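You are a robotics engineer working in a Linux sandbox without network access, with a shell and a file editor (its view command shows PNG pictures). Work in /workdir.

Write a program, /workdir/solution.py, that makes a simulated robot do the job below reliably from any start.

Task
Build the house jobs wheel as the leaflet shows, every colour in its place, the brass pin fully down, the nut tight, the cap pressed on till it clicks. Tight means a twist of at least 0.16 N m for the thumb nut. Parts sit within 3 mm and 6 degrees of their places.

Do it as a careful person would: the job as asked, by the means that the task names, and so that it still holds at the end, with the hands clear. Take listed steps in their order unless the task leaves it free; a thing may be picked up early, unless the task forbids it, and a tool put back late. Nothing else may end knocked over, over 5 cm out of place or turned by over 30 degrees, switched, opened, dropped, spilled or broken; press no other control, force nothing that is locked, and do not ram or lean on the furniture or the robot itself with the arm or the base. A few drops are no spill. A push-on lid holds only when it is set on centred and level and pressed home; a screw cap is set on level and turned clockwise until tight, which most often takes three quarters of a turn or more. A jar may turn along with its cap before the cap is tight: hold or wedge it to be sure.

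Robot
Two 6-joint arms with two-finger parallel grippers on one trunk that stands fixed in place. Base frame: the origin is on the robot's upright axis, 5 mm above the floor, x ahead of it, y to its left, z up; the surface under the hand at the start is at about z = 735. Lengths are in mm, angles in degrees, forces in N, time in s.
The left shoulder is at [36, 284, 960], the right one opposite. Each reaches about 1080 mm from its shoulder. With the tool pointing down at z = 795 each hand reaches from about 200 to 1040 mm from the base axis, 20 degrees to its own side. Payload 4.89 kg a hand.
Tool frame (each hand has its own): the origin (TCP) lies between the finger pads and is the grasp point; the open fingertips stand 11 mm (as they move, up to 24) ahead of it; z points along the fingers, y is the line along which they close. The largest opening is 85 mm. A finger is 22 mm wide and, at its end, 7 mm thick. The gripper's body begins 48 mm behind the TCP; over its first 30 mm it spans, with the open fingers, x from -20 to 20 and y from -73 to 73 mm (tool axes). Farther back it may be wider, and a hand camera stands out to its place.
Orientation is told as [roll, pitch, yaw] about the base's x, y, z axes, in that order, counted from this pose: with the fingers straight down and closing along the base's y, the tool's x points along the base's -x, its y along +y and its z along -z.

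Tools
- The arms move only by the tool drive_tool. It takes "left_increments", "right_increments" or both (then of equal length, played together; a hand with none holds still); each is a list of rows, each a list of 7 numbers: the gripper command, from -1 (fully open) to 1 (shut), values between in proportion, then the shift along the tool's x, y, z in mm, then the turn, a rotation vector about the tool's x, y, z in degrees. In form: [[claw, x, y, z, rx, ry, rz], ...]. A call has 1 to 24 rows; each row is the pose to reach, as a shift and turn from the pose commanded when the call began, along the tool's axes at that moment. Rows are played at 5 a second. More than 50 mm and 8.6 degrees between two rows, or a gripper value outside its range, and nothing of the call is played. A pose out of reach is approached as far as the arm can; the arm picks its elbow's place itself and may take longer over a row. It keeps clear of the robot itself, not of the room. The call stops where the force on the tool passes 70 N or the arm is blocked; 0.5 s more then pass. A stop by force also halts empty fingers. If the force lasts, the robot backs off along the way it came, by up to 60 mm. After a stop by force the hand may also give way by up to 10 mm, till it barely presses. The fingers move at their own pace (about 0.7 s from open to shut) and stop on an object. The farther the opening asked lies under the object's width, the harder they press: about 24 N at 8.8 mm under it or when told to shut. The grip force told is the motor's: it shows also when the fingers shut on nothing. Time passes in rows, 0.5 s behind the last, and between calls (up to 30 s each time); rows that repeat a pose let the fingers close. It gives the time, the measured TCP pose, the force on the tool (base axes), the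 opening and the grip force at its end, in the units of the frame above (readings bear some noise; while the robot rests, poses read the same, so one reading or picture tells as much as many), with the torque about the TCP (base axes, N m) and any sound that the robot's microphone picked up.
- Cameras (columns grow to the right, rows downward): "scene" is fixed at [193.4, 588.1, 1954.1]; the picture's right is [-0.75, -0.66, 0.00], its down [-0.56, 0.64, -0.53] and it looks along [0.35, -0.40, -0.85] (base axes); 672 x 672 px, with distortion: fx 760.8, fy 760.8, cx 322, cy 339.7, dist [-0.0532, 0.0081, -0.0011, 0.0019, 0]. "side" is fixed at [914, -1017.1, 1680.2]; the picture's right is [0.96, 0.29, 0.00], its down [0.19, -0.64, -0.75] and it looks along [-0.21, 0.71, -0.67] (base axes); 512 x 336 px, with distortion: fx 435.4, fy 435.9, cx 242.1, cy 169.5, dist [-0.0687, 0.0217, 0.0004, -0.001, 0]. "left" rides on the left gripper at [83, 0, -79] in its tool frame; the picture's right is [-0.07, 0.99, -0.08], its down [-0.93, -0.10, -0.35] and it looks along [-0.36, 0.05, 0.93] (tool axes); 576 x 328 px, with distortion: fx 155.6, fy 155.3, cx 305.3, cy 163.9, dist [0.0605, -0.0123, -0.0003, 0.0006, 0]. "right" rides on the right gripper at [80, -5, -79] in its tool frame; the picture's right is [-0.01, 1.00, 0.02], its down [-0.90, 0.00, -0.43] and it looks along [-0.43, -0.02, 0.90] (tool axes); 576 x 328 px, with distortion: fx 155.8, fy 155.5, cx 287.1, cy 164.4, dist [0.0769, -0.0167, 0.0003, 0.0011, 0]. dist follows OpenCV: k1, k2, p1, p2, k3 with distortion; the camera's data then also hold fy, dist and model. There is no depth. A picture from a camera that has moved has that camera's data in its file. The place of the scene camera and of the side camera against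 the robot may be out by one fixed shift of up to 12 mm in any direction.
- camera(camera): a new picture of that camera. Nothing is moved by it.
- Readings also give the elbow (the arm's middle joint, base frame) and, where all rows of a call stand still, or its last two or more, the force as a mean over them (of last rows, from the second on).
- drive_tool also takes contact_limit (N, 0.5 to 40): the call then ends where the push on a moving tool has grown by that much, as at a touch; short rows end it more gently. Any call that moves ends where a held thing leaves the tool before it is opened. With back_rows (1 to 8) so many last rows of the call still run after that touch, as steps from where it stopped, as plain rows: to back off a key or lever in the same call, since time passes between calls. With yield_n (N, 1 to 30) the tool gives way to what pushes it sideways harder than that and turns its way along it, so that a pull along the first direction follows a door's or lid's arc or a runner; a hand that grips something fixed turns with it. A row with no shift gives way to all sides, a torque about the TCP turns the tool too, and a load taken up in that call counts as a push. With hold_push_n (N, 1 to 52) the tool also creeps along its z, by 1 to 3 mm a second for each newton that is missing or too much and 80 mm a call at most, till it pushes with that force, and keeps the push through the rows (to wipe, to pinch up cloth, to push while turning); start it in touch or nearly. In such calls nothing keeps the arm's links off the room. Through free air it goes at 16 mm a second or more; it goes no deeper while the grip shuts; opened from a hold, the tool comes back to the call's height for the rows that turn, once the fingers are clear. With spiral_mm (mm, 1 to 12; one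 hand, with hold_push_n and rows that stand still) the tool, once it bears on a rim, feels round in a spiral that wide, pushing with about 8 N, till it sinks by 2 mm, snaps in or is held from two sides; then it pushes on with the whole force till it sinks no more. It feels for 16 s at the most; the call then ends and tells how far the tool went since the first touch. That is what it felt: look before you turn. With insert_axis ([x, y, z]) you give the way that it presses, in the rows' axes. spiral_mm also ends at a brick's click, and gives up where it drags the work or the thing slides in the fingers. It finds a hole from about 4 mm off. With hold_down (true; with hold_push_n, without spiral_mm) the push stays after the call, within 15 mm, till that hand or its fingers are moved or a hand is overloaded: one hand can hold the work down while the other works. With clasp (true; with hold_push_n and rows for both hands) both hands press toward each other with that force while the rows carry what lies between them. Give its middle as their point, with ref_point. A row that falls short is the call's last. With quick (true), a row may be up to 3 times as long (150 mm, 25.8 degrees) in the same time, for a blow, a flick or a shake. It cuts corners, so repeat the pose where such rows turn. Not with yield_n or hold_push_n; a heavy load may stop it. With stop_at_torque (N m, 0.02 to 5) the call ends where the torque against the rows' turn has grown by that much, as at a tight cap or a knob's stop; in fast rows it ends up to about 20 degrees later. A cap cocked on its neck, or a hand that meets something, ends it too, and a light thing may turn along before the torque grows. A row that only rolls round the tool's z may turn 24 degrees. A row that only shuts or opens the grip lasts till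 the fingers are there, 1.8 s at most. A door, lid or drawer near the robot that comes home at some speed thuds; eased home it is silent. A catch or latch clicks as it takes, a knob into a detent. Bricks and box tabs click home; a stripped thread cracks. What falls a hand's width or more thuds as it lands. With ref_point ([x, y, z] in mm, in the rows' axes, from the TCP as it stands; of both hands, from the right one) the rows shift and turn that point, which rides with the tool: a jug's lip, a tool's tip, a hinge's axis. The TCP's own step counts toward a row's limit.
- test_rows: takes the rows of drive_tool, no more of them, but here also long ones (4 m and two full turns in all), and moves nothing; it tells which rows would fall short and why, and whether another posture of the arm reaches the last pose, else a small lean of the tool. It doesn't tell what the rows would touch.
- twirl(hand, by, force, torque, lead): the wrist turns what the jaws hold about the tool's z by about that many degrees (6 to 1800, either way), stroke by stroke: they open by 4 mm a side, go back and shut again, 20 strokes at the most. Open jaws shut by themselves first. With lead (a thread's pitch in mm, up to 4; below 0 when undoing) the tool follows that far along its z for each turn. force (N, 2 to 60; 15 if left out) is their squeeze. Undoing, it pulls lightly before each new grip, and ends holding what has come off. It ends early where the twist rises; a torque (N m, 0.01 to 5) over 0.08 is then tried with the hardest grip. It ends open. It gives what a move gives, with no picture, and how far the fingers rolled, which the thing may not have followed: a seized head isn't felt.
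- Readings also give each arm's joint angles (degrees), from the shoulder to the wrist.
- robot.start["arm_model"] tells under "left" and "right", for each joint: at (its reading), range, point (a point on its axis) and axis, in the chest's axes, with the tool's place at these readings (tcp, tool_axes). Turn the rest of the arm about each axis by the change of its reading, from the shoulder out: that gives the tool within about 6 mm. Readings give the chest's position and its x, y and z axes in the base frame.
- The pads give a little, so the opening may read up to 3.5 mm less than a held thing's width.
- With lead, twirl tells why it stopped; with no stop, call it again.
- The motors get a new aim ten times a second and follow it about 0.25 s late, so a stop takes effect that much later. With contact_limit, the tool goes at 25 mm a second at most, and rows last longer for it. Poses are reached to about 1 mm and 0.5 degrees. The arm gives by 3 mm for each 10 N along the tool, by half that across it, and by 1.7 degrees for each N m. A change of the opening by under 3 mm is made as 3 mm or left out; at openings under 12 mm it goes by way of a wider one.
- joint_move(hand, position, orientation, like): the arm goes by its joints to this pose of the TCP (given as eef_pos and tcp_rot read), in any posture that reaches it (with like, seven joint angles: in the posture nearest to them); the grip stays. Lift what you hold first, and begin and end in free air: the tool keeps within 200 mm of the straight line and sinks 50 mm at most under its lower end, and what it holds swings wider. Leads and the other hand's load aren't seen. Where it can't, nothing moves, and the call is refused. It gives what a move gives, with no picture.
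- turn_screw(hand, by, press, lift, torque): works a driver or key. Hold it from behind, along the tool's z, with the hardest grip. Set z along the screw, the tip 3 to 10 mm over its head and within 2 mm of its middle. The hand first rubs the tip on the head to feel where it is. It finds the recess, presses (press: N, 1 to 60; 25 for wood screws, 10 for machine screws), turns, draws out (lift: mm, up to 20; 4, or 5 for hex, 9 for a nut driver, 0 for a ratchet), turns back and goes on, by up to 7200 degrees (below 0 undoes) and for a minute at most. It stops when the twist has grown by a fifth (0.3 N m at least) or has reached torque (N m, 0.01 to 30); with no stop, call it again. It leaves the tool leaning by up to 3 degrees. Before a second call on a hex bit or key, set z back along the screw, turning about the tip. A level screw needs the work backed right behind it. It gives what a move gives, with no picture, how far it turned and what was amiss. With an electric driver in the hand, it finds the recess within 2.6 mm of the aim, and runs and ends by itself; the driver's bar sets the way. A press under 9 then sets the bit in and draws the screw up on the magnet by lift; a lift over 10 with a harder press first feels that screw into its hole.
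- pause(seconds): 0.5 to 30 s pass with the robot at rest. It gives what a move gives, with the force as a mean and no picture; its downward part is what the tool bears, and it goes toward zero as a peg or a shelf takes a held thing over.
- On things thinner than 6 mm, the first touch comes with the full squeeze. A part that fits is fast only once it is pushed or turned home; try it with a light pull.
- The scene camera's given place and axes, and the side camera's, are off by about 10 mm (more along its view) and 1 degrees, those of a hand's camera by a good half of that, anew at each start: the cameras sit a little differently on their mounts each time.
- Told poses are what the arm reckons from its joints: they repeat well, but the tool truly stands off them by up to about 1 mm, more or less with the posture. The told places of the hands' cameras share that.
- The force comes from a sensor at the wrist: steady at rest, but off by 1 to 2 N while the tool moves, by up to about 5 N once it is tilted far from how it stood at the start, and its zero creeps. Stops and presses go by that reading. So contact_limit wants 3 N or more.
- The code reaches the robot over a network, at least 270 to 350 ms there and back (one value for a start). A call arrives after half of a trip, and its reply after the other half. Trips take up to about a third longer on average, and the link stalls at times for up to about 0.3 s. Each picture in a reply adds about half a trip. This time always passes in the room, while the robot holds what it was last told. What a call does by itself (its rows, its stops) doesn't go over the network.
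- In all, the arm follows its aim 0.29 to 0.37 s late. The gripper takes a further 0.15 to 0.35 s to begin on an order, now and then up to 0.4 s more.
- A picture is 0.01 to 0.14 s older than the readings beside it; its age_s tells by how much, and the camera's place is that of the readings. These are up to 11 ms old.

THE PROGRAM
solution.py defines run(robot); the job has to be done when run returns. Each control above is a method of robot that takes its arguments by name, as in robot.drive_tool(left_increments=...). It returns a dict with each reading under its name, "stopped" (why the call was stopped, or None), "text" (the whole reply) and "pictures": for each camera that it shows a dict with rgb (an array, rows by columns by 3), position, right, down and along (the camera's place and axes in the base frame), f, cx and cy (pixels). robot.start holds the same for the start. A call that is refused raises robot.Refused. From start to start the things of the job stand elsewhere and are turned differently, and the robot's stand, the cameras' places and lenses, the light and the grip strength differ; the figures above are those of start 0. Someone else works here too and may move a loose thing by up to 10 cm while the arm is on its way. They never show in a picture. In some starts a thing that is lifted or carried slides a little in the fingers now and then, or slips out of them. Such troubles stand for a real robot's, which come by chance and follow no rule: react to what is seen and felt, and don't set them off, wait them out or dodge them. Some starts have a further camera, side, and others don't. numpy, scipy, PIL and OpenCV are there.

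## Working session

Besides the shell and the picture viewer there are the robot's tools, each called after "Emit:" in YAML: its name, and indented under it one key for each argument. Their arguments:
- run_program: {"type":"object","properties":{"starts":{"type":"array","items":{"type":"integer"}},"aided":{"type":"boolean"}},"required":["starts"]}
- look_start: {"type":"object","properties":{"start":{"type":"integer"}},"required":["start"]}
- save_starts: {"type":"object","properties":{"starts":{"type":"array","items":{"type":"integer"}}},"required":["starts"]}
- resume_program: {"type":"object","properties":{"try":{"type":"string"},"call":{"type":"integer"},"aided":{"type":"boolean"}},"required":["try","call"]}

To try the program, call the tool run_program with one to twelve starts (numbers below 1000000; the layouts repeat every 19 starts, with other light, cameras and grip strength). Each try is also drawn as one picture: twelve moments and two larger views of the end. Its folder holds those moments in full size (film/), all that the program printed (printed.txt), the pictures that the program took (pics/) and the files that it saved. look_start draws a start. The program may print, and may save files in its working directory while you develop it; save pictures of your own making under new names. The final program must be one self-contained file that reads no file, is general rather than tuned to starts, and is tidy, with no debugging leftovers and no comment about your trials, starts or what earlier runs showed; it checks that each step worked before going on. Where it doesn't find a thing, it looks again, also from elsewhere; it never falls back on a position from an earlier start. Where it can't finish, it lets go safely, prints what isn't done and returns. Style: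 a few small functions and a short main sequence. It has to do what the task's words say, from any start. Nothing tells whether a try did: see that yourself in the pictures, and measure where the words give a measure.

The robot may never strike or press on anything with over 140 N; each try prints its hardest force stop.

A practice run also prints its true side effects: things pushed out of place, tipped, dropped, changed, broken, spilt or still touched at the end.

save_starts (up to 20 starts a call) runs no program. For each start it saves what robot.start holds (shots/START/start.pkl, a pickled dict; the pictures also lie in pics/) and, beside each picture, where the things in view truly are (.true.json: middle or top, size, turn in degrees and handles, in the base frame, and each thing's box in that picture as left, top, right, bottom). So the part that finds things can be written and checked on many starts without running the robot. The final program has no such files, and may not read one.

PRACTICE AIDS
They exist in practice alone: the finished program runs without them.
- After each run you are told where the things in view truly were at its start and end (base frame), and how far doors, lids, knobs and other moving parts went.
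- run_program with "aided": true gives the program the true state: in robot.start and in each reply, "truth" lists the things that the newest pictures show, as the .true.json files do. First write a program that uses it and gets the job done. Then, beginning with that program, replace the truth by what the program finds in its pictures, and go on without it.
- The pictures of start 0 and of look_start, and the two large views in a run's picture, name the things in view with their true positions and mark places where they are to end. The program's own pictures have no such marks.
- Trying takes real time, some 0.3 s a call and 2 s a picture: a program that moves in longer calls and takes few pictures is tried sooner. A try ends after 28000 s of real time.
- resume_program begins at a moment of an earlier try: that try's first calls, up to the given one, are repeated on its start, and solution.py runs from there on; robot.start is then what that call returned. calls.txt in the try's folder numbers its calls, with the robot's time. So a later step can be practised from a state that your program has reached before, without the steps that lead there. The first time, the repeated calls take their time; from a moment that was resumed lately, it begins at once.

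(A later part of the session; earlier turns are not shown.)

```bash
cd /workdir/dev && sed -n 330,640p sol.py
```

```text
            if seen.any():
                sums[seen] += view.contrast(shape._replace(outline=shape.outline[::stride]), poses[seen])
                counts[seen] += 1
        scores = sums / counts
    return scores.max(), poses[scores.argmax()]


def fit(views, shape, place, unknowns, reaches):
    """Lays the shape at place(x) on the views' edges: the pose, and the share of edges that agree in the worst view."""
    def misses(x):
        pose = place(x)
        return [((view.project(silhouette(outline, pose, view.eye).mean(1)) - spots) * normals).sum(1)
                for view, (outline, spots, normals, _) in zip(views, edges)]

    x = np.zeros(unknowns)
    for reach in reaches:
        edges = [view.edges(shape, place(x), reach) for view in views]
        x = x + least_squares(lambda step: np.concatenate([*misses(x + step), .02 * step]), 0 * x,
                              loss='cauchy', f_scale=reach / 4, max_nfev=15).x
    return place(x), min(np.sum(abs(miss) < 1.2) / max(edge[3], 8) for miss, edge in zip(misses(x), edges))


def refine(views, shape, pose, axes=(), doubt=1):
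    """Fits the shape's place on its level, its yaw if it has one, and any further axes."""
    axes = [X, Y, *axes] + [YAW] * (len(shape.variants) > 1)
    return fit(views, shape, lambda x: pose @ nudge(x, axes), len(axes), (*np.arange(doubt + .5, 1, -1) * shape.step, 3, 2))


def align(view, shape, pose):
    """Refines a pose whose yaw may be well off."""
    yaws = (0, -6, 6, -12, 12, -18, 18) if len(shape.variants) > 1 else (0,)
    return max((refine([view], shape, pose @ frame(yaw=yaw)) for yaw in yaws), key=lambda fitted: fitted[1])


def locate(views, shape, pose, table):
    """Fits a loose part, which may lie on the table, on something else, or aslant."""
    slanted, most = refine(views, shape, pose, [Z, ROLL, PITCH], shape.step - 1)
    flat, share = refine(views, shape, frame(pose[:3, 3], heading(pose)) @ scaling(norm(pose[:3, X])), [Z])
    if flat[Z, 3] < table + 3.5:
        flat, share = refine(views, shape, raised(flat, table - flat[Z, 3]))
    log('locate', flat[Z, 3] - table, share, slanted[Z, 3] - table, np.degrees(np.arccos(unit(slanted[:3, Z])[Z])), most)
    return (slanted, most) if most > share + .15 and slanted[Z, 3] > table + 1 and slanted[Z, Z] > .75 else (flat, share)


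def calibrate(views, board, mount):
    """Fits the board's pose and the camera's mount to the views together."""
    def place(x):
        for view in views:
            view.mount = mount @ nudge(x[5:])
        return board @ nudge(x[:5], [X, Y, Z, YAW, SCALE])

    for shape, reaches in ((BOARD._replace(colour='wood'), (25, 15, 8)), (BOARD, (4, 2))):
        board, share = fit(views, shape, place, 11, reaches)
        mount = views[0].mount
    return share, board, mount


def colour_order(view, drawing, colours, radius, size):
    """The order of four colours round the drawing's post, anticlockwise from the banner, or None if it is unclear."""
    def chroma(spots):
        return np.median(view.shades(view.project(apply(drawing, spots))), 1) @ CHROMA

    seen = chroma(polar(radius, QUARTERS)[:, None] + circle(size)) - chroma(polar(170, np.r_[70:110, 250:290])[None])
    misfit = {colour: abs(np.angle(seen / np.exp(1j * np.radians(HUES[colour][0])))) if colour in HUES else 3 * abs(seen)
              for colour in colours}
    worst, order = min((norm([misfit[c][i] for i, c in enumerate(order)]), order) for order in permutations(colours))
    log('drawing', abs(seen), worst, order)
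    return order if worst < 1.2 else None


def clutter(views, shape, pose, table):
    """Points of the things that stand on the table round a part."""
    points = np.array([grid([*pose[:2, 3], table + height], 120, 3).reshape(-1, 3) for height in (2, 12, 22)])
    filled, empty = np.zeros((2, *points.shape[:2]), bool)
    for view in views:
        where, other = view.project(points), np.ones(view.rgb.shape[:2], np.uint8)
        for ring in shell(shape, 5):
            cv2.fillPoly(other, [np.int32(view.project(apply(pose, ring)) + .5)], 0)
        shades, seen = view.shades(where), view.sees(points) & view.sees(points + 12 * view.hand[:3, X])
        thing = (abs(shades @ CHROMA) > .2) | (abs(shades.mean(-1) + .12) > .3)
        filled |= seen & thing & (cv2.remap(other, np.float32(where), None, cv2.INTER_NEAREST) > 0)
        empty |= seen & ~thing
    return points[np.logical_and.accumulate(filled & ~empty)]


# ---------------------------------------------------------------- moving

class Hand:
    """An arm with its gripper and its camera. It keeps its own estimate of the board, which shares the arm's errors."""

    def __init__(self, robot, side):
        self.robot, self.side, self.sign = robot, side, 1 if side == 'left' else -1
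        self.base = np.add(robot.start['chest position'], robot.start['arm_model'][side]['point'][0])
        self.read(robot.start)
        self.aim, self.opening, self.table, self.board, self.leaflet, self.views = self.pose, 85, 737, None, None, []
        self.mount = self.told_mount = inv(self.pose) @ camera_pose(robot.start['pictures'][side])

    def read(self, reply):
        self.reply, self.width = reply, reply[f'{self.side}_gripper_width']
        self.pose = frame(reply[f'{self.side}_eef_pos'])
        self.pose[:3, :3] = Rotation.from_euler('xyz', reply[f'{self.side}_tcp_rot'], degrees=True).as_matrix()

    @property
    def scale(self):
        return norm(self.board[:3, X])

    def posture(self, pose):
        """How far the arm stretches at this pose, and the roll of its last joint."""
        wrist, offset = pose[:3, 3] + 242 * pose[:3, Z] - self.base, -127 * self.sign
        bearing = np.arctan2(wrist[Y], wrist[X]) - np.arcsin(offset / max(128, norm(wrist[:2])))
        sideways = np.array([-np.sin(bearing), np.cos(bearing), 0])
        ahead = unit(np.cross(sideways, pose[:3, Z]))
        roll = np.degrees(np.arctan2(-ahead @ pose[:3, Y], ahead @ pose[:3, X]))
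        return norm(wrist - 100 * ahead - offset * sideways), roll

    def cost(self, pose, opening, things, floor):
        """How awkward a pose is among the points of things, over a floor; infinite if it can't be taken."""
        stretch, roll = self.posture(pose)
        if not 160 < max(stretch, self.posture(raised(pose, TRAVEL - 20))[0]) < REACH or abs(roll) > 168 or apply(pose, HEELS)[:, Z].min() < floor + 6:
            return np.inf
        page_gap = room(pose, opening, apply(self.leaflet @ SLOPE, grid([165, 0, 0], (165, 220), 22).reshape(-1, 3)))
        gap = min(room(pose, opening, things), page_gap - 12)
        return max(0, 10 - gap) ** 2 + abs(roll) / 30 + 40 * norm(pose[:2, Z]) if page_gap > 6 else np.inf

    def safe(self, pose):
        """The pose, drawn back toward the shoulder till it is in reach and free to turn before the leaflet."""
        while self.posture(pose)[0] > REACH or (self.leaflet is not None and apply(
                inv(self.leaflet @ SLOPE) @ pose, [0 * UP, 200 * UP])[:, Z].min() < 110):
            pose = frame(10 * unit((self.base - pose[:3, 3]) * [1, 1, 0])) @ pose
        return pose

    def between(self, start, end, share):
        """A pose on the way between two others that turns the wrist the way round that its joint allows."""
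        pose = (1 - share) * start + share * end
        pose[:3, :3] = Rotation.align_vectors([pose[:3, Z]], [UP])[0].as_matrix()
        roll = (1 - share) * self.posture(start)[1] + share * self.posture(end)[1]
        return pose @ frame(yaw=roll - self.posture(pose)[1])

    def drive(self, poses, **options):
        """Plays the poses as rows, and tells whether they ran to their end."""
        for first in range(0, len(poses), 24):
            rows = [[1 - self.opening / 42.5, *difference(self.aim, pose) * [-1, 1, -1, -1, 1, -1]]
                    for pose in poses[first:first + 24]]
            self.read(self.robot.drive_tool(**{f'{self.side}_increments': np.array(rows).tolist()}, **options))
            self.aim = poses[first + len(rows) - 1]
            if self.reply['stopped']:
                self.aim = self.pose
                return False
        return True

    def follow(self, corners):
        """Moves briskly through the corners."""
        poses = []
        for start, end in zip([self.aim, *corners], corners):
            way = [self.between(start, end, share) for share in np.linspace(0, 1, 9)]
            steps = norm(np.reshape([difference(*pair) for pair in zip(way, way[1:])], (8, 2, 3)), axis=2)
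            if steps.max() > .02:
                rows = int(8 * (steps / [44, 7.6]).max()) + 1
                poses += [self.between(start, end, (row + 1) / rows) for row in range(rows)] + [end]
        if not self.drive(poses or [self.aim]):
            raise Trouble(self.reply['stopped'])

    def go(self, pose):
        """Travels to a pose: up, across before the leaflet, and down."""
        start, end = (raised(p, max(0, self.table + TRAVEL - p[Z, 3])) for p in (self.aim, pose))
        corners = [start, self.safe(start), self.safe(end), end]
        self.follow([corner for corner in corners if self.posture(corner)[0] < REACH + 5] + [pose])

    def slide(self, pose, pace, limit=4):
        """Moves straight by pace mm a row, and stops at a touch."""
        rows = int(norm(pose[:3, 3] - self.aim[:3, 3]) / pace) + 1
        self.drive([self.between(self.aim, pose, (row + 1) / rows) for row in range(rows)], contact_limit=limit)

    def lower(self, height, pace):
        self.slide(raised(self.aim, height - self.aim[Z, 3]), pace)

    def push(self, force, rows=8, **options):
        """Presses straight down, and goes on pressing till the next move."""
        down = (self.aim[Z, :3] * [1, -1, 1]).tolist()
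        if self.drive([self.aim] * rows, hold_push_n=force, insert_axis=down, **options):
            self.aim = raised(self.pose, -GIVE * self.reply[f'{self.side}_ft_force'][Z])

    def grip(self, opening):
        self.opening = opening
        self.drive([self.aim] * 2)

    def park(self):
        self.go(frame([430, 462 * self.sign, self.table + 300]))

    def look(self):
        picture = self.robot.camera(camera=self.side)['pictures'][self.side]
        self.pose = camera_pose(picture) @ inv(self.told_mount)
        lag = difference(self.aim, self.pose)
        self.aim = self.aim @ nudge(lag - .7 * lag.clip(-.6, .6))
        return View(picture, self.pose, self.mount, self.width, self.table, self.leaflet)

    def look_at(self, point, yaw, pitch, distance):
        """A picture with the point a little ahead of the camera, at this distance."""
        self.go(self.safe(frame(point, yaw, pitch) @ frame([80 - .12 * distance, 0, distance - 79])))
        return self.look()


class Bench:
    """The two hands, of which one works at a time, and what has been built."""

    def __init__(self, robot):
        self.hands = self.left, self.right = Hand(robot, 'left'), Hand(robot, 'right')
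        self.hand, self.built = self.left, {}

    def use(self, hand):
        if hand is not self.hand:
            self.hand.park()
            self.hand = hand
        return hand

    def assembly(self, floor):
        """Points of the board, its post and the parts on it that stand higher than the floor."""
        points = [grid([15, 0, 0], (150, 135), 10).reshape(-1, 3)] + [circle(4, z, 6) for z in range(10, 61, 10)]
        for name, seat in self.built.items():
            part = PARTS[name]
            margins = range(0, -61 if name == 'wheel' else -11, -10)
            points += [apply(seat, shell(part.shapes[0], margin)[-1]) for margin in margins]
            points += [apply(seat, circle(part.width / 2, part.height, 12))]
        points = apply(self.hand.board, np.concatenate(points))
        return points[points[:, Z] > floor]


# ---------------------------------------------------------------- finding

def find_board(hand):
    """Finds the board and calibrates the hand's camera on it."""
    for x, y in ((640, 0), (560, 0), (660, 80), (660, -80), (500, 0)):
        hand.go(frame([x, y, hand.table + 310]))
        score, wood = search([hand.look()], WOOD, grid([680, 0, hand.table + 14], 320, WOOD.step))
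        if score > .25:
            views = [hand.look_at(wood[:3, 3] - [15, 0, 0], yaw - 25 * hand.sign, pitch, distance) for yaw, pitch, distance
                     in ((0, -25, 230), (-90, 15, 230), (-60, -15, 210), (0, 0, 210), (70, -15, 210), (100, 15, 230))]
            wood = search(views, WOOD, grid(wood[:3, 3], 320, WOOD.step))[1]
            share, board, mount = max((calibrate(views, wood @ turn, hand.mount) for turn in turns(90)), key=lambda f: f[0])
            log('calibrated', score, share, board[:3, 3], heading(board), '%.4f' % norm(board[:3, 0]), difference(hand.told_mount, mount))
            if share > .8:
                hand.board, hand.mount, hand.table = board, mount, apply(board, -14 * UP)[Z]
                for view in views:
                    view.mount = mount
                return views
    raise Trouble('the board was not found')


def read_leaflet(hand, views):
    """Finds the leaflet and reads the orders of the plates and of the pegs from it."""
    middle = hand.board[:3, 3] * [1, 1, 0] + hand.table * UP
    for aside in (0, -80, 80, 0):
        views = [*views, hand.look_at(middle + [80, aside, 0], 0, -15, 310)]
        score, leaflet = search(views, LEAFLET, grid(middle + [250, 0, 3.5], 320, LEAFLET.step))
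        if score > .3:
            hand.leaflet = refine(views, LEAFLET, leaflet, [SCALE])[0]
            drawing = hand.leaflet @ PANEL
            pose = frame(drawing[:3, 3], heading(hand.leaflet), -46) @ frame([52, 0, 56])
            hand.go(pose if hand.posture(pose)[0] < REACH else hand.safe(pose))
            view = hand.look()
            view.leaflet = None
            drawing, share = refine([view], DRAWING, drawing, [SCALE])
            log('leaflet', score, hand.leaflet[:3, 3], heading(hand.leaflet), 440 * norm(hand.leaflet[:3, 0]), share)
            orders = colour_order(view, drawing, PLATES, 102, 12), colour_order(view, drawing, PEGS, 56, 4)
            if share > .75 and all(orders):
                return orders
        hand.go(hand.safe(raised(hand.aim, 50)))
        views, hand.leaflet = [], None
    raise Trouble('the leaflet could not be read')


def survey(hand, shift=0):
    """Takes pictures of the hand's half of the table."""
    hand.views, hand.opening, (x, y, _) = [], 85, hand.board[:3, 3]
    for ahead, aside, pitch in ((x + 60, 0, -15), (x + 75, 280, 0), (x + 185, 470, -20), (640, 470, 0), (560, 200, 0),
                                (420, 60, 0), (420, 430, 0)):
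        hand.go(hand.safe(frame([ahead - shift, y + hand.sign * (aside + shift), hand.table + 190], 0, pitch)))
        hand.views.append(hand.look())


def beside(board, points):
    """How far the points lie outside the board's edge."""
    return (abs(apply(inv(board), points)[..., :2] - [15, 0]) - [150, 135]).max(-1)


def best_match(hand, views, part, centre, half, levels, barred):
    """The score, pose and shape of the best match for a part round a centre, on the table or at levels on the board."""
    matches = []
    for shape, level in product(part.shapes, levels):
        middle, span = (hand.board[:3, 3], 240) if level else (centre, half)
        places = grid([*middle[:2], hand.table + level * hand.scale], span, shape.step)
        allowed = [beside(hand.board, places) < 40 if level else beside(hand.board, places) > 0,
                   (abs(places - centre)[..., :2] <= half).all(-1),
                   *(norm((places - spot)[..., :2], axis=-1) > .7 * part.width for spot in barred)]
        if np.all(allowed, 0).any():
            matches.append((*search(views, shape, places, hand.scale, np.all(allowed, 0)), shape))
    return max(matches, key=lambda match: match[0])


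def look_over(bench, point, opening):
    """Two pictures from above a point, by the hand that suits it."""
    hand, views = bench.use(bench.left if point[Y] + 140 * bench.hand.sign > 0 else bench.right), []
    hand.opening, side = opening, np.sign(hand.aim[Y, 3] - point[Y])
    for aside in (60 * side, -60 * side):
        poses = [frame([*point[:2], hand.table], yaw, pitch) @ frame([20, aside + shift, TRAVEL + 10])
                 for shift, yaw, pitch in product((0, -50, 50), (0, -30, 30), range(0, -41, -10))]
        costs = [hand.cost(pose, opening, np.empty((0, 3)), hand.table + 50) + abs(apply(inv(pose), point)[Y] + aside) / 2
                 for pose in poses]
        hand.go(poses[np.argmin(costs)] if min(costs) < np.inf else hand.safe(poses[0]))
        views.append(hand.look())
    return views
```

```bash
cd /workdir/dev && sed -n 640,1000p sol.py; cat tail.py; cat mk.sh
```

```text
    return views


def find_part(bench, name, astray):
    """Finds a loose part and looks at it from above: its shape, its pose and the pictures."""
    part = PARTS[name]
    for shift in (0, 40, -40):
        for hand in sorted(bench.hands, key=lambda h: h is not bench.hand):
            if shift or not hand.views:
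                survey(bench.use(hand), shift)
        levels = (0, 12, 22, 31) if astray or shift else (0,)
        barred = [(bench.hand.board @ seat)[:3, 3] for other, seat in bench.built.items() if 'plate' not in other]
        for _ in range(3):
            score, guess, _ = max((best_match(hand, hand.views, part, [690, 270 * hand.sign, 0], (440, 490), levels, barred)
                                   for hand in bench.hands), key=lambda match: match[0])
            for _ in range(2 if score > .25 else 0):
                views, spot = look_over(bench, guess[:3, 3], part.width * bench.hand.scale + SLACK), guess[:3, 3]
                near, guess, shape = best_match(bench.hand, views, part, spot, 180, levels, barred)
                pose, share = locate(views, shape, guess, bench.hand.table) if near > .25 else (guess, 0)
                log('seek', name, score, spot, near, pose[:3, 3], share, [s is shape for s in part.shapes].index(True))
                if share < .6:
                    barred.append(spot)
                    break
                if norm(pose[:2, 3] - spot[:2]) < 30:
                    return shape, pose, views
    raise Trouble(f'the {name} was not found')


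def see_board(hand, yaw, load=None):
    """Looks at the board with the hand at this yaw, past the points of its load, and notes where the board now is."""
    for height in (TRAVEL - 10, TRAVEL + 30, TRAVEL + 80):
        hand.go(hand.safe(frame(hand.board[:3, 3], yaw) @ frame([-30, 0, height])))
        view = hand.look()
        if load is not None:
            view.hide(apply(view.hand, load))
        board, share = refine([view], BOARD, hand.board)
        log('board', share, difference(hand.board, board)[[X, Y, YAW]])
        if share > .8:
            hand.board = board
            return view
        score, wood = search([view], WOOD, grid(hand.board[:3, 3], 320, WOOD.step), hand.scale)
        if score > .1:
            wood = max((wood @ turn for turn in turns(90)), key=lambda pose: pose[:3, X] @ hand.board[:3, X])
            hand.board = refine([view], BOARD, wood, doubt=2)[0]
    raise Trouble('the board was lost from sight')


def sits(hand, name, seat):
    """Whether the part is seen on its seat."""
    view = see_board(hand, heading(hand.aim))
    pose, share = align(view, PARTS[name].shapes[0], hand.board @ seat)
    log('sits', share, difference(hand.board @ seat, pose)[[X, Y, YAW]])
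    check('part', hand.board @ seat)
    return share > .5 and norm(difference(hand.board @ seat, pose)[:2]) < 2.5


# ---------------------------------------------------------------- handling

def grasp(part, shape, hold, pitch, scale):
    """The hand's pose, in a part's frame, that takes it with the lowest fingertip corner at the shape's height."""
    off_centre = np.clip(pitch / 2, -7, 7)
    height = shape.low * scale + (11 - abs(off_centre)) * abs(np.sin(np.radians(pitch)))
    return hold @ scaling(1 / scale) @ frame(height * UP, 0, pitch) @ frame([-off_centre, 0, tip(part.width * scale)])


def plan(bench, part, shape, pose, things, seat):
    """The grasp to take a part with, and the turn to put it on with, that leave the hand the most room."""
    hand, opening = bench.hand, part.width * bench.hand.scale + SLACK
    things = np.r_[things, bench.assembly(pose[Z, 3] + shape.low)]
    built = bench.assembly(apply(hand.board @ seat, (part.shapes[0].low + 1) * UP)[Z])
    pitches = (0, *range(-35, 36, 10)) if shape is part.shapes[0] else range(-60, 61, 5)
    grasps = [(grasp(part, shape, hold, pitch, hand.scale), norm(hold[:2, 3]) / 4) for hold in shape.holds for pitch in pitches]
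    options = [(hand.cost(pose @ grip, opening, things, pose[Z, 3]) + extra, grip) for grip, extra in grasps]
    least, best = np.inf, None
    for cost, grip in sorted(options, key=lambda option: option[0]):
        for turn in part.turns if cost < least else []:
            total = cost + hand.cost(hand.board @ seat @ turn @ inv(shape.upright) @ grip, opening, built, hand.board[Z, 3] + 9)
            if total < least:
                least, best = total, (grip, seat @ turn)
    log('plan', least, min(o[0] for o in options), best and (heading(pose @ best[0]), np.degrees(np.arcsin(-unit(best[0][:3, X])[Z])), heading(best[1])))
    if best is None:
        raise Trouble('a part lies out of reach')
    return best


def pick(hand, part, shape, pose, views, grip, bumps):
    """Looks at the part once more from close by and takes it: its pose in the hand's frame."""
    hand.go(raised(pose @ grip, 58 - shape.low))
    pose, share = locate([*views, hand.look()], shape, pose, hand.table)
    if share < .5:
        raise Trouble('the part has moved')
    check('part', pose @ shape.upright)
    hand.follow([raised(pose @ grip, 46 - shape.low)])
    hand.slide(pose @ grip, 4)
    if hand.pose[Z, 3] > (pose @ grip)[Z, 3] + 2.5:
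        bumps.extend(apply(hand.pose, [[0, side * (hand.width / 2 + 4), 5 - tip(hand.width)] for side in (1, -1)]))
        raise Trouble('the fingers met something')
    hand.grip(0)
    held = inv(hand.pose) @ pose
    held[Y, 3] = inv(grip)[Y, 3]
    return held


def check_grip(hand, part):
    if abs(hand.width + 1 - part.width * hand.scale) > 3:
        raise Trouble('the part is not in the hand')


def sink(hand, height, pace, force):
    """Lowers the held part to a height, feeling for the way in where it catches, and tells whether it got there."""
    hand.lower(height, pace)
    if hand.pose[Z, 3] > height + 2.5:
        hand.push(force, 10)
    if hand.pose[Z, 3] > height + 2.5:
        hand.push(max(10, force), 2, spiral_mm=3)
    log('sink', hand.pose[Z, 3] - height)
    return hand.pose[Z, 3] < height + 3.5


def put(hand, name, shape, held, seat):
    """Carries the part to the board and puts it on its seat."""
    part, bearer = PARTS[name], frame()
    seat, above = raised(seat, part.thread) @ inv(shape.upright), part.depth * hand.scale
    for _ in range(2):
        check_grip(hand, part)
        view = see_board(hand, heading(hand.board @ seat @ inv(held)), apply(held, shell(shape, 3).reshape(-1, 3)))
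        if name == 'pin' or 'peg' in name:
            wheel, share = align(view, PARTS['wheel'].shapes[0], hand.board @ SEATS['wheel'])
            bearer = inv(hand.board) @ wheel @ inv(SEATS['wheel']) if share > .6 else frame()
            log('wheel', share, difference(frame(), bearer)[[X, Y, YAW]])
        hand.go(raised(hand.board @ bearer @ seat @ inv(held), above + 8))
        view = hand.look()
        check_grip(hand, part)
        if len(part.shapes[0].variants) > 1:
            pose, share = align(view, shape, view.hand @ held)
            log('in hand', share, difference(view.hand @ held, pose)[[X, Y, YAW]], hand.width)
            held = inv(view.hand) @ pose if share > .6 else held
        check('held', hand.pose @ held @ shape.upright)
        goal = hand.board @ bearer @ seat @ inv(held)
        hand.follow([raised(goal, above + 4)])
        if sink(hand, goal[Z, 3] + above - 5, 2, 15 if part.force else 8):
            if name == 'pin' and abs(heading(bearer)) > 1:
                hand.slide(frame((hand.board @ seat - hand.board @ bearer @ seat)[:3, 3]) @ hand.aim, 1.5)
            if part.force:
                hand.push(part.force, 12)
            if hand.pose[Z, 3] < goal[Z, 3] + 1.5 or sink(hand, goal[Z, 3] - 1, 3.5, max(8, part.force)):
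                log('home', hand.pose[:3, 3] - goal[:3, 3])
                return
    raise Trouble(f'the {name} would not go on')


def tighten(bench, seat):
    """Runs the nut down the post, stroke by stroke, till it is tight."""
    part, hand = PARTS['nut'], bench.use(min(bench.hands, key=lambda h: norm(h.base - h.board[:3, 3]) - 150 * (h is bench.hand)))
    width, lead = part.width * hand.scale, 1.25 * hand.scale
    hand.opening, yaw = width + SLACK, 161 - hand.posture(frame(hand.board[:3, 3]))[1]
    see_board(hand, yaw - 30)
    pose = frame(apply(hand.board @ seat, (part.thread + 3.5) * UP) + tip(width) * UP, yaw)
    hand.go(raised(pose, 25))
    hand.slide(pose, 4)
    for _ in range(12):
        hand.grip(0)
        for _ in range(2):
            stroke = [hand.aim @ frame(-lead * turn / 360 * UP, -turn) for turn in np.arange(1, 15) * 11.5]
            if not hand.drive(stroke, stop_at_torque=.25):
                log('tight', hand.pose[Z, 3] - pose[Z, 3])
                return hand.grip(width + SLACK)
        hand.grip(width + SLACK)
        for _ in range(2):
            hand.drive([hand.aim @ frame(yaw=turn) for turn in np.arange(1, 8) * 23])
    raise Trouble('the nut did not come tight')


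def set_down(hand, pose):
    """Puts what the hand still holds back on the table."""
    try:
        hand.grip(hand.opening)
        if hand.opening == 0 and hand.width > 4:
            hand.go(raised(pose, 20))
            hand.lower(pose[Z, 3], 3)
    except Trouble as trouble:
        print(f'While setting a part down: {trouble}')
    if hand.opening == 0:
        hand.grip(hand.width + SLACK)
        hand.views = []


def fit_part(bench, name, seat):
    """Finds a part, puts it on its seat in the board's frame and sees that it sits there."""
    part, bumps, home = PARTS[name], [], None
    for attempt in range(8):
        log('=====', name)
        shape, pose, views = find_part(bench, name, attempt > 0)
        hand, things = bench.hand, clutter(views, shape, pose, bench.hand.table)
        home = home or (*pose[:2, 3], hand.table)
        grip, turned = plan(bench, part, shape, pose, np.vstack([things[beside(hand.board, things) > 3], *bumps]), seat)
        try:
            held = pick(hand, part, shape, pose, views, grip, bumps)
            for view in bench.left.views + bench.right.views:
                view.hide(apply(pose, shell(shape, 0).reshape(-1, 3)))
            put(hand, name, shape, held, turned)
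            hand.grip(hand.width + SLACK)
        except Trouble as trouble:
            log('TROUBLE', trouble)
            set_down(hand, frame(home, heading(pose)) @ scaling(hand.scale) @ grip)
            continue
        if part.thread:
            tighten(bench, seat)
        if sits(bench.hand, name, seat) or True:
            bench.built[name] = seat
            return
    raise Trouble(f'the {name} could not be fitted')


def steps(plates, pegs):
    """The parts in the leaflet's order, each with its seat in the board's frame."""
    return {**{f'{colour} plate': turn @ frame(MID) for colour, turn in zip(plates, turns(90))}, **SEATS,
            **{f'{colour} peg': turn @ frame([56, 0, 9]) for colour, turn in zip(pegs, turns(90))}}


def run(robot):
    bench = Bench(robot)
    try:
        hand = bench.use(bench.right)
        plates, pegs = read_leaflet(hand, find_board(hand))
        survey(hand)
        bench.left.leaflet = hand.leaflet
        find_board(bench.use(bench.left))
        for name, seat in steps(plates, pegs).items():
            fit_part(bench, name, seat)
    except (Trouble, robot.Refused) as trouble:
        print(f'Not done: {", ".join(name for name in PARTS if name not in bench.built)} ({trouble}).')
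        bench.hand.grip(min(85, bench.hand.width + SLACK))
    bench.hand.park()


def log(*words):
    pass


def check(*words):
    pass


# ======== debugging wrapper
import pickle as _pickle, time as _time, traceback as _tb
np.set_printoptions(precision=2, suppress=True, linewidth=200)
_run, _S = run, dict(truth=[], name='', clock=0, n=0, drops={})
_LOG = []
_DROP = {}
_NAME = {'teal plate': 'dishes plate', 'black plate': 'bins plate', 'orange plate': 'hob plate', 'purple plate': 'alarms plate', 'spacer': 'spacer', 'wheel': 'rota wheel', 'pin': 'stop pin', 'washer': 'washer', 'nut': 'thumb nut', 'cap': 'end cap'}
def _fmt(w):
    if isinstance(w, (float, np.floating)): return '%.2f' % w
    if isinstance(w, tuple): return '(' + ' '.join(map(_fmt, w)) + ')'
    return str(w)
def log(*words):
    if words[0] == '=====': _S['name'] = words[1]
    _LOG.append('%4d %5.0f ' % (_S['n'], _S['clock']) + ' '.join(map(_fmt, words)))
def check(what, pose):
    c = apply(pose, PARTS[_S['name']].height / 2 * UP + [-10.3 * ('plate' in _S['name']), 0, 0])
    T = [t for t in _S['truth'] if t['name'] == _NAME.get(_S['name'], 'room peg')]
    if T:
        t = min(T, key=lambda t: norm(t['centre'] - c)); log('  truth-' + what, t['centre'] - c, t['centre'], 'yaw', t['yaw'], 'tilt', t['tilt'])
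class _Robot:
    def __init__(s, robot):
        s.r, s.start, s.Refused, s.calls = robot, robot.start, robot.Refused, []
        s.rng = np.random.default_rng()
    def __getattr__(s, name):
        def call(**k):
            side = 'left' if 'left_increments' in k or k.get('hand') == 'left' else 'right'; drop = False
            if name == 'drive_tool' and len(k) == 1:
                rows = k[side + '_increments']; kind = _S['name'].split(' ')[-1]
                if rows[0][0] == 1 and len(rows) > 4 and _S['drops'].get(_S['name'], 0) < 1 and s.rng.random() < _DROP.get(kind, 0):
                    j = s.rng.integers(2, len(rows)); w = [c[2][side + '_gripper_width'] for c in s.calls if c[0] != 'camera'][-1]
                    rows = [[x[0] if i < j else 1 - (w + 8) / 42.5, *x[1:]] for i, x in enumerate((rows + rows[-1:] * 3)[:min(j + 4, 24)])]
                    k = {side + '_increments': rows}; drop = True; _S['drops'][_S['name']] = 1
            r = getattr(s.r, name)(**k); _S['n'] += 1
            if drop: r['stopped'] = 'INJECTED'; r['text'] += '\nINJECTED'
            keep = dict(r)
            if name == 'camera':
                _S['truth'] = r.get('truth') or []
                keep['pictures'] = {c: {**p, 'rgb': cv2.imencode('.png', p['rgb'])[1]} for c, p in r['pictures'].items()}
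            else:
                _S['clock'] = r['clock']
                ex = [l for l in r['text'].split('\n') if not l.startswith(('left', 'right', 'chest', 'clock'))]
                if ex or 'hold_push_n' in k:
                    log('    >', side[0], *[f'{a[:6]}={b}' for a, b in k.items() if 'incr' not in a and 'axis' not in a], r[side + '_eef_pos'], 'F', r[side + '_ft_force'], 'Tz', r[side + '_torque'][2], 'w', r[side + '_gripper_width'], ' | '.join(x.split(';')[0] for x in ex).replace("the force on the tool changed by as much as was asked", 'CONTACT').replace(f' ({side} hand)', '').replace(f'the {side} tool went since the first touch', 'went')[:150])
            s.calls.append((name, k, keep)); return r
        return call
def run(robot):
    t0 = _time.time(); w = _Robot(robot)
    try: _run(w)
    except Exception: print(_tb.format_exc()[-900:])
    _pickle.dump((robot.start, w.calls), open('calls.pkl', 'wb')); open('log.txt', 'w').write('\n'.join(_LOG) + '\n')
    print('real', round(_time.time() - t0), 'clock', _S['clock'], 'troubles', sum('TROUBLE' in l for l in _LOG), 'drops', sum('left the tool' in l and '>' in l for l in _LOG), 'spirals', sum('spiral' in l for l in _LOG), 'snap', sum('snap' in l for l in _LOG))
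cd /workdir/dev && cat sol.py tail.py > ../solution.py && echo "$1" >> ../solution.py && python -c "import ast;ast.parse(open('../solution.py').read())" && (python -m pyflakes sol.py 2>/dev/null; true)
```

View /workdir/start0/pics/000_scene.png

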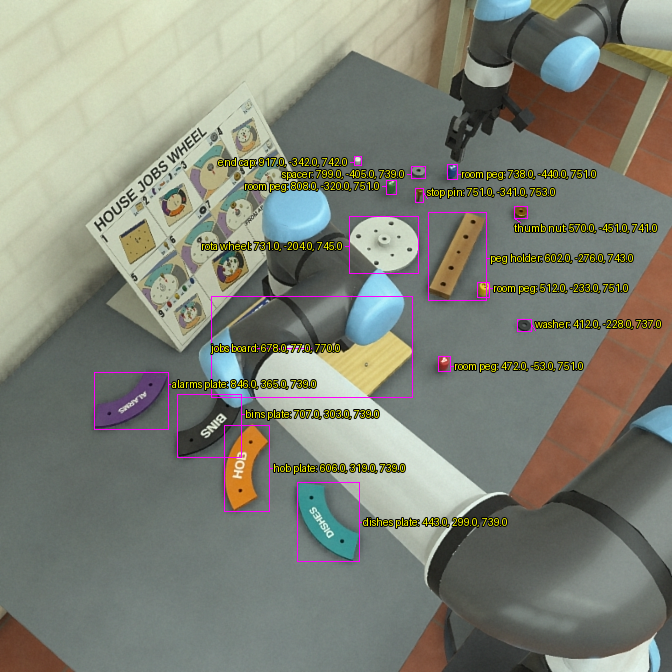

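```bash
cd /workdir/dev && cat ed.py rp.py u.py lg.sh tc.py; cat t22.py; ls; ls /workdir; ls /workdir/runs 2>/dev/null | tail -30
```

```text
class Ed:
    def __init__(s,f='/workdir/dev/sol.py'): s.f=f; s.s=open(f).read()
    def r(s,a,b):
        assert s.s.count(a)==1,(s.s.count(a),a); s.s=s.s.replace(a,b)
    def span(s,a,b,new):
        assert s.s.count(a)==1,(s.s.count(a),a); i=s.s.index(a); j=s.s.index(b,i+1); s.s=s.s[:i]+new+s.s[j:]
    def w(s): open(s.f,'w').write(s.s)
import sys,pickle,importlib.util,numpy as np,cv2,glob,time,re
np.set_printoptions(precision=2,suppress=True,linewidth=170)
import sol
from sol import *
from u import sheet
class Run:
    """views of a recorded run, with the calibration redone offline"""
    def __init__(s,name):
        s.dir=glob.glob('/workdir/runs/'+name)[0]; s.start,s.calls=pickle.load(open(s.dir+'/calls.pkl','rb')); s.log=open(s.dir+'/log.txt').read().split('\n')
        s.hands={d:Hand(s,d) for d in('left','right')}; num=lambda l:[float(x) for x in re.findall(r'-?\d+\.?\d*',l)]
        for l in s.log:
            if ' calibrated ' in l:
                x=num(l); h=s.hands[s.calls[int(x[0])-1][1]['camera']]
                if x[3]>.8: h.board=frame(x[4:7],x[7])@nudge([100*x[8]-100],[SCALE]); h.mount=h.told_mount@nudge(x[9:15]); h.table=x[6]-14*x[8]
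            if ' leaflet 0' in l:
                x=num(l)[-6:]
                for h in s.hands.values(): h.leaflet=frame(x[:3],x[3])@nudge([x[4]/4.4-100],[SCALE])
    def pics(s,a=1,b=9999): return [i+1 for i,c in enumerate(s.calls) if c[0]=='camera' and a<=i+1<=b]
    def view(s,n):
        name,k,r=s.calls[n-1]; side=k['camera']; h=s.hands[side]; p=dict(r['pictures'][side]); p['rgb']=cv2.imdecode(p['rgb'],1)
        w=[c[2][side+'_gripper_width'] for c in s.calls[:n] if c[0]!='camera'][-1]
        v=View(p,camera_pose(p)@inv(h.told_mount),h.mount,w,h.table,h.leaflet); v.truth=r.get('truth'); v.h=h; v.n=n; return v
    def sheet(s,ns,cols=3,k=.9,path='/workdir/v/a.png'):
        ims=[]
        for n in ns:
            im=s.view(n).rgb.astype(np.uint8); cv2.putText(im,str(n),(3,16),0,.6,(255,255,0),2); ims.append(im)
        sheet(ims,cols,path,k)
def show(v,seg,half=None,size=220,text=''):
    uv=v.project(seg); c=(uv.min((0,1))+uv.max((0,1)))/2; half=half or np.ptp(uv,axis=(0,1)).max()*.75+4
    s=size/2/half; g=(np.arange(size)-size/2)/s
    im=np.nan_to_num(v.pixels(np.stack(np.meshgrid(g,g),-1)+c)).clip(0,255).astype(np.uint8)
    for m,ok in zip((uv.mean(1)-c)*s+size/2,v.sees(seg.mean(1))): cv2.circle(im,tuple(np.round(m).astype(int).tolist()),1,(255,0,255) if ok else (0,120,255),-1)
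    cv2.putText(im,text,(3,14),0,.42,(255,255,0),1); return im
def overlay(v,shape,pose,reach=2,text=''):
    im=v.rgb.copy(); im[v.clear==0]*=.6; im=im.astype(np.uint8)
    seg=silhouette(shape.outline,pose,v.eye); mid=v.project(seg).mean(1); seen=v.sees(seg.mean(1))
    for m in mid[seen]: cv2.circle(im,tuple(np.round(m).astype(int).tolist()),2,(255,0,0),-1)
    for m in v.edges(shape,pose,reach)[1]: cv2.circle(im,tuple(np.round(m).astype(int).tolist()),1,(0,255,0),-1)
    cv2.putText(im,text,(3,16),0,.6,(255,255,0),2); return im
def zoom(v,shape,pose,reach=2,text='',size=220,half=None):
    seg=silhouette(shape.outline,pose,v.eye); uv=v.project(seg); c=(uv.min((0,1))+uv.max((0,1)))/2; half=half or np.ptp(uv,axis=(0,1)).max()*.75+4
    im=show(v,seg,half,size,text); s=size/2/half
    for m in (v.edges(shape,pose,reach)[1]-c)*s+size/2: cv2.circle(im,tuple(np.round(m).astype(int).tolist()),1,(0,255,0),-1)
    return im
def nums(l): return [float(a) for a in re.findall(r'-?\d+\.?\d*',l)]
import pickle, cv2, numpy as np, glob
def load(run):
    f=sorted(glob.glob(f'/workdir/runs/{run}*/log.pkl')+glob.glob(f'/workdir/runs/{run}*/*/log.pkl'))[-1]
    return pickle.load(open(f,'rb'))
def sheet(ims, cols, path='/workdir/v/a.png', k=1, rgb=True):
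    ims=[cv2.resize(np.ascontiguousarray(i),None,fx=k,fy=k,interpolation=cv2.INTER_CUBIC if k>1 else cv2.INTER_AREA) if k!=1 else i for i in ims]
    ims=[np.dstack([i]*3) if i.ndim==2 else i for i in ims]
    h=max(i.shape[0] for i in ims); w=max(i.shape[1] for i in ims)
    rows=(len(ims)+cols-1)//cols
    S=np.zeros((rows*h,cols*w,3),np.uint8)
    for n,i in enumerate(ims):
        S[n//cols*h:n//cols*h+i.shape[0], n%cols*w:n%cols*w+i.shape[1]]=np.clip(i,0,255)
    cv2.imwrite(path,S[:,:,::-1] if rgb else S)
def proj(p,X):
    X=np.asarray(X,float); A=np.array([p['right'],p['down'],p['along']]); c=(X-p['position'])@A.T
    x,y=c[...,0]/c[...,2],c[...,1]/c[...,2]; k1,k2,p1,p2,_=p['dist']; r=x*x+y*y; g=1+k1*r+k2*r*r
    return np.stack([p['cx']+p['f']*(x*g+2*p1*x*y+p2*(r+2*x*x)), p['cy']+p['fy']*(y*g+p1*(r+2*y*y)+2*p2*x*y)],-1)
def facing(p,X,half=25,k=6):
    X=np.array(X,float); d=X-p['position']; d/=np.linalg.norm(d); u=np.cross(d,[0,0,1]); u/=np.linalg.norm(u); v=np.cross(d,u)
    g=np.arange(-half*k,half*k)/k
    P=X+g[None,:,None]*u+g[:,None,None]*v
    m=proj(p,P).astype(np.float32)
    im=cv2.remap(p['rgb'],m,None,cv2.INTER_CUBIC)
    cv2.putText(im,'%d'%np.degrees(np.arcsin(-d[2])),(3,14),0,.5,(255,255,0),1)
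    return im
# lg.sh run 'part regex' : log sections of these parts
awk -v p="$2" '/=====/{on=($0 ~ p)} on' /workdir/runs/$1/log.txt | sed 's/stopped in row/row/; s/  */ /g; s/\[ /[/g; s/ \]/]/g; s/it sank and bears again, or is held from two sides/SANK/' | cut -c1-190
from rp import *
r=Run(sys.argv[1]); a,b=int(sys.argv[2]),int(sys.argv[3])
for n in range(a,min(b,len(r.calls))+1):
    name,k,x=r.calls[n-1]
    if name=='camera': print(n,'cam'); continue
    s='left' if 'left_increments' in k else 'right'; rows=np.array(k[s+'_increments'])
    print(n,'%.1f'%x['clock'],s[0],len(rows),rows[-1].round(1),{a:b for a,b in k.items() if 'incr' not in a and 'axis' not in a},x[s+'_eef_pos'],x[s+'_tcp_rot'],'F',x[s+'_ft_force'],'w',x[s+'_gripper_width'],*( [x[s+'_joint angles']] if len(sys.argv)>4 else []),(x['stopped'] or '')[:40])
from rp import *
import sol
sol.log=lambda *a: print('   ',*a)
r=Run('011_start0'); b=Bench(r); b.hands=b.left,b.right=r.hands['left'],r.hands['right']
ns=r.pics(20,33); b.right.views=[r.view(n) for n in ns]; b.left.views=[r.view(n) for n in r.pics(49,62)]; print(ns,len(b.left.views))
for name,ns,side in (('spacer',(151,153),'right'),('wheel',(170,172),'right'),('pin',(189,191),'right'),('teal plate',(64,66),'left')):
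    part=PARTS[name]; b.hand=h=r.hands[side]
    for lv in ((0,),(0,12,22,31)):
        t=time.time(); print(name,[(m[0],m[1][:3,3]) for m in (best_match(hand, hand.views, part, [690, 270 * hand.sign, 0], (440, 490), lv, []) for hand in b.hands)],time.time()-t)
    m=best_match(h, h.views, part, [690, 270 * h.sign, 0], (440, 490), (0,), [])
    vs=[r.view(n) for n in ns]; t=time.time(); pose,share=locate(vs,m[2],m[1],h.table); print(share,time.time()-t)
    th=clutter(vs,m[2],pose,h.table); print(len(th),time.time()-t)
    plan(b,part,m[2],pose,np.vstack([th[beside(h.board,th)>3],*[]]),steps(PLATES,PEGS)[name]); print(time.time()-t)
base0.py
brass.pkl
cal.pkl
core.py
core2.py
dr.py
e1.py
e2.py
e3.py
e4.py
e5.py
ed.py
fit0.py
lg.sh
mk.sh
o0.txt
rp.py
sol.py
sol_v1.py
t1.py
t10.py
t11.py
t12.py
t13.py
t14.py
t15.py
t16.py
t17.py
t2.py
t20.py
t21.py
t22.py
t23.py
t24.py
t25.py
t3.py
t4.py
t5.py
t6.py
t7.py
t8.py
t9.py
tail.py
tc.py
u.py
dev
lst.py
pics
runs
shots
solution.py
start0
v
008_start27
008_start28
008_start29
008_start31
008_start34
008_start5
009_start0
009_start21
009_start23
010_start0
010_start2
010_start4
010_start5
010_start6
010_start9
011_start0
011_start2
011_start21
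011_start4
011_start5
011_start9
012_start9
013_start1
013_start11
013_start15
013_start3
013_start5
013_start6
013_start7
013_start8
```

```bash
cd /workdir/dev && sh lg.sh 013_start3 'pin|cap|peg'; sh lg.sh 013_start7 'cap|blue'
```

```text
 177 342 ===== pin
 182 356 locate 0.00 0.81 1.01 16.79 0.62
 182 356 seek pin 0.60 [949. -161.5 729.04] 0.71 [949.15 -160.99 729.04] 0.81 0
 182 356 plan 23.01 10.58 (15.00 -15.00 -60.00)
 184 361 locate 0.00 0.81 0.26 8.62 0.62
 184 361 truth-part [-0.37 0.11 1.14] [949.0, -161.0, 749.0] yaw 3.00 tilt 0
 189 371 board 1.00 [-0.19 0.09 0.03]
 189 371 wheel 1.00 [-0.2 0.11 0.17]
 191 374 truth-held [0.01 -0.95 1.27] [708.0, 101.0, 788.0] yaw -41.00 tilt 0
 193 378 sink 0.10
 194 380 sink 0.86
 194 380 home [0.66 0.06 -0.14]
 197 384 board 1.00 [0.17 0.03 0.02]
 197 384 sits 0.56 [-1.34 1.68 0.]
 197 384 truth-part [0.34 0.09 1.2] [708.0, 102.0, 755.0] yaw -41.00 tilt 0
 290 599 ===== cap
 294 610 locate 0.00 1.00 0.71 0.56 1.00
 294 610 seek cap 0.85 [1033. -202. 729.04] 0.84 [1034.48 -200.91 729.04] 1.00 0
 294 610 plan 46.26 23.12 (0.00 -35.00 15.00)
 296 614 locate 0.00 1.00 1.28 1.39 1.00
 296 614 truth-part [-0.78 -0.02 1.53] [1034.0, -201.0, 738.0] yaw 43.00 tilt 0
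 301 627 board 1.00 [-0.24 0. -0.04]
 303 630 truth-held [-0.67 -1.03 0.45] [676.0, 118.0, 818.0] yaw 73.00 tilt 0
 305 634 sink 0.01
 306 637 > r hold_p=50 [669.9, 114.9, 819.5] F [-6.8, -4.5, 50.1] Tz -0.05 w 14.80 heard: snap
 306 637 home [-0.03 0.22 -1.58]
 307 640 > r [670.4, 115.1, 820.6] F [-1.5, 0.0, 0.2] Tz -0.01 w 26.60 heard: pop
 309 643 board 1.00 [0.06 0.1 0.02]
 309 643 sits 0.81 [-4.78 -1.88 0.]
 309 643 truth-part [-0.01 0.07 3.66] [677.0, 119.0, 804.0] yaw 73.00 tilt 0
 309 643 ===== blue peg
 313 651 locate 0.00 1.00 1.62 0.96 1.00
 313 651 seek blue peg 0.55 [784. -270. 729.04] 0.66 [783.73 -270.27 729.04] 1.00 0
 313 651 plan 0.07 0.06 (0.00 -0.00 15.00)
 315 654 locate 0.00 1.00 1.12 0.79 1.00
 315 654 truth-part [-0.72 0.2 1.12] [783.0, -270.0, 747.0] yaw 171.00 tilt 0
 320 665 board 1.00 [0.05 0.15 0.02]
 320 665 wheel 0.95 [-0.56 -0.53 0.11]
 322 668 truth-held [-0.72 -0.66 0.94] [729.0, 133.0, 785.0] yaw -158.00 tilt 1
 324 672 sink 1.40
 325 675 > r hold_p=45 [730.1, 134.3, 781.3] F [-8.9, -4.6, 45.5] Tz 0.11 w 19.10 
 325 675 home [0.05 0.46 -8.67]
 328 680 board 1.00 [-0.12 -0.34 -0.03]
 328 680 sits 0.93 [-2.98 1.3 -0.]
 328 680 truth-part [-1.37 1.2 -2.65] [729.0, 135.0, 766.0] yaw -159.00 tilt 1
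 328 680 ===== red peg
 332 688 locate 0.00 1.00 0.75 0.23 1.00
 332 688 seek red peg 0.65 [836. -274. 729.04] 0.77 [835.51 -275.08 729.04] 1.00 0
 332 688 plan 0.87 0.04 (0.00 -0.00 45.00)
 334 692 locate 0.00 1.00 0.57 0.28 1.00
 334 692 truth-part [-0.52 -0.05 1.12] [835.0, -275.0, 747.0] yaw -66.00 tilt 0
 339 702 board 1.00 [0.17 0.01 -0.01]
 339 702 wheel 0.83 [-1.13 -1.15 0.88]
 341 705 truth-held [-0.72 -1.33 0.79] [661.0, 169.0, 785.0] yaw -5.00 tilt 0
 343 709 > r contac=4 [659.9, 170.3, 795.4] F [0.4, 0.1, 1.5] Tz 0.00 w 19.40 row 5: CONTACT
 343 709 sink 2.40
 344 712 > r hold_p=45 [662.1, 171.9, 781.3] F [-4.4, -3.4, 46.0] Tz -0.27 w 19.40 
 344 712 home [2.02 1.75 -8.78]
 347 717 board 1.00 [-0. 0.01 0.]
 347 717 sits 0.88 [-3.19 1.28 -0.]
 347 717 truth-part [0.91 -1.16 -2.65] [663.0, 171.0, 766.0] yaw -6.00 tilt 0
 347 717 ===== yellow peg
 351 725 locate 0.00 1.00 0.26 0.65 1.00
 351 725 seek yellow peg 0.75 [662. -66. 729.04] 0.80 [662.22 -67.01 729.04] 1.00 0
 351 725 plan 0.25 0.16 (15.00 -0.00 -0.00)
 353 728 locate 0.00 1.00 0.18 0.28 1.00
 353 728 truth-part [-0.21 -0.02 1.12] [662.0, -67.0, 747.0] yaw -106.00 tilt 0
 358 738 board 1.00 [-0.12 0.11 0.04]
 358 738 wheel 0.86 [-0.8 -0.96 -0.99]
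 360 740 truth-held [0.07 -0.84 1.03] [623.0, 103.0, 785.0] yaw -91.00 tilt 0
 362 744 sink 1.30
 363 747 > r hold_p=45 [622.8, 104.2, 781.1] F [-11.1, -7.0, 44.3] Tz -0.20 w 19.40 
 363 747 home [0.11 0.92 -8.38]
 366 752 board 1.00 [0.09 0.17 -0.02]
 366 752 sits 1.00 [1.04 1.37 -0.]
 366 752 truth-part [0.32 0.03 -2.65] [624.0, 104.0, 766.0] yaw -91.00 tilt 0
 366 752 ===== green peg
 370 760 locate 0.00 1.00 1.64 1.83 1.00
 370 760 seek green peg 0.62 [552. -340. 729.04] 0.67 [552.81 -340.62 729.04] 1.00 0
 370 760 plan 1.27 0.19 (0.00 -0.00 45.00)
 372 764 locate 0.00 1.00 0.75 0.60 1.00
 372 764 truth-part [-0.71 0.75 1.12] [552.0, -340.0, 747.0] yaw 45.00 tilt 0
 377 774 board 1.00 [-0.02 -0.26 -0.01]
 377 774 wheel 0.75 [0.02 -0.7 -1.33]
 379 777 truth-held [-0.78 -0.34 1.06] [691.0, 64.0, 785.0] yaw 104.00 tilt 0
 381 781 > r contac=4 [691.7, 64.1, 795.9] F [0.1, -0.3, 1.6] Tz 0.01 w 19.10 row 5: CONTACT
 382 784 > r hold_p=15 [692.3, 64.3, 794.4] F [-0.1, 0.0, 14.6] Tz 0.00 w 19.10 
 382 784 sink 1.40
 383 788 > r hold_p=45 [693.0, 67.7, 781.4] F [-5.6, 1.2, 44.7] Tz 0.26 w 18.70 
 383 788 home [2.07 3.49 -8.68]
 386 792 board 1.00 [0.07 0.05 -0.03]
 386 792 sits 0.42 [-4.37 8.02 0.]
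 386 792 truth-part [12.79 9.51 1.35] [705.0, 75.0, 770.0] yaw 139.00 tilt 90
 297 622 ===== cap
 301 631 locate 0.00 1.00 1.61 5.62 1.00
 301 631 seek cap 0.88 [725.5 -515.5 739.83] 0.86 [726.11 -514.4 739.83] 1.00 0
 301 631 plan 0.37 0.13 (-15.00 -0.00 30.00)
 303 634 locate 0.00 1.00 2.02 5.16 1.00
 303 634 truth-part [-0.42 0.32 0.11] [726.0, -514.0, 748.0] yaw 43.00 tilt 0
 308 646 board 0.99 [0.38 -0.38 0.02]
 310 648 truth-held [0.1 0.52 0.69] [642.0, -114.0, 835.0] yaw 68.00 tilt 0
 312 652 sink 0.68
 313 655 > r hold_p=50 [642.4, -114.4, 833.1] F [-9.4, -5.6, 50.6] Tz -0.08 w 15.70 heard: snap
 313 655 home [-0.11 -0.2 -2.44]
 316 660 board 1.00 [0.12 0.03 0.03]
 316 660 sits 0.62 [-4.78 -1.97 -0.]
 316 660 truth-part [-0.58 0.1 0.77] [642.0, -114.0, 818.0] yaw 73.00 tilt 0
 316 660 ===== blue peg
 320 668 locate 0.00 1.00 1.58 1.77 1.00
 320 668 seek blue peg 0.68 [420. -190. 740.01] 0.75 [419.83 -190.01 739.83] 1.00 0
 320 668 plan 0.18 0.01 (15.00 -0.00 0.00)
 322 671 locate 0.00 1.00 0.93 1.83 1.00
 322 671 truth-part [0.16 0.17 -0.1] [420.0, -190.0, 758.0] yaw -86.00 tilt 0
 327 681 board 1.00 [-0.02 0.12 -0.01]
 327 681 wheel 0.93 [-0.26 -0.52 -0.71]
 329 684 truth-held [-0.44 0.14 0.53] [701.0, -121.0, 799.0] yaw -92.00 tilt 0
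 331 688 sink 0.57
 332 691 > r hold_p=45 [702.4, -119.9, 794.0] F [-11.1, -2.4, 44.5] Tz 0.20 w 20.80 
 332 691 home [0.17 0.85 -9.33]
 335 697 board 0.99 [-0.05 -0.01 0.01]
 335 697 sits 0.88 [-3.02 -1.11 0.]
 335 697 truth-part [-1.47 0.56 -3.83] [701.0, -119.0, 779.0] yaw -93.00 tilt 1
```

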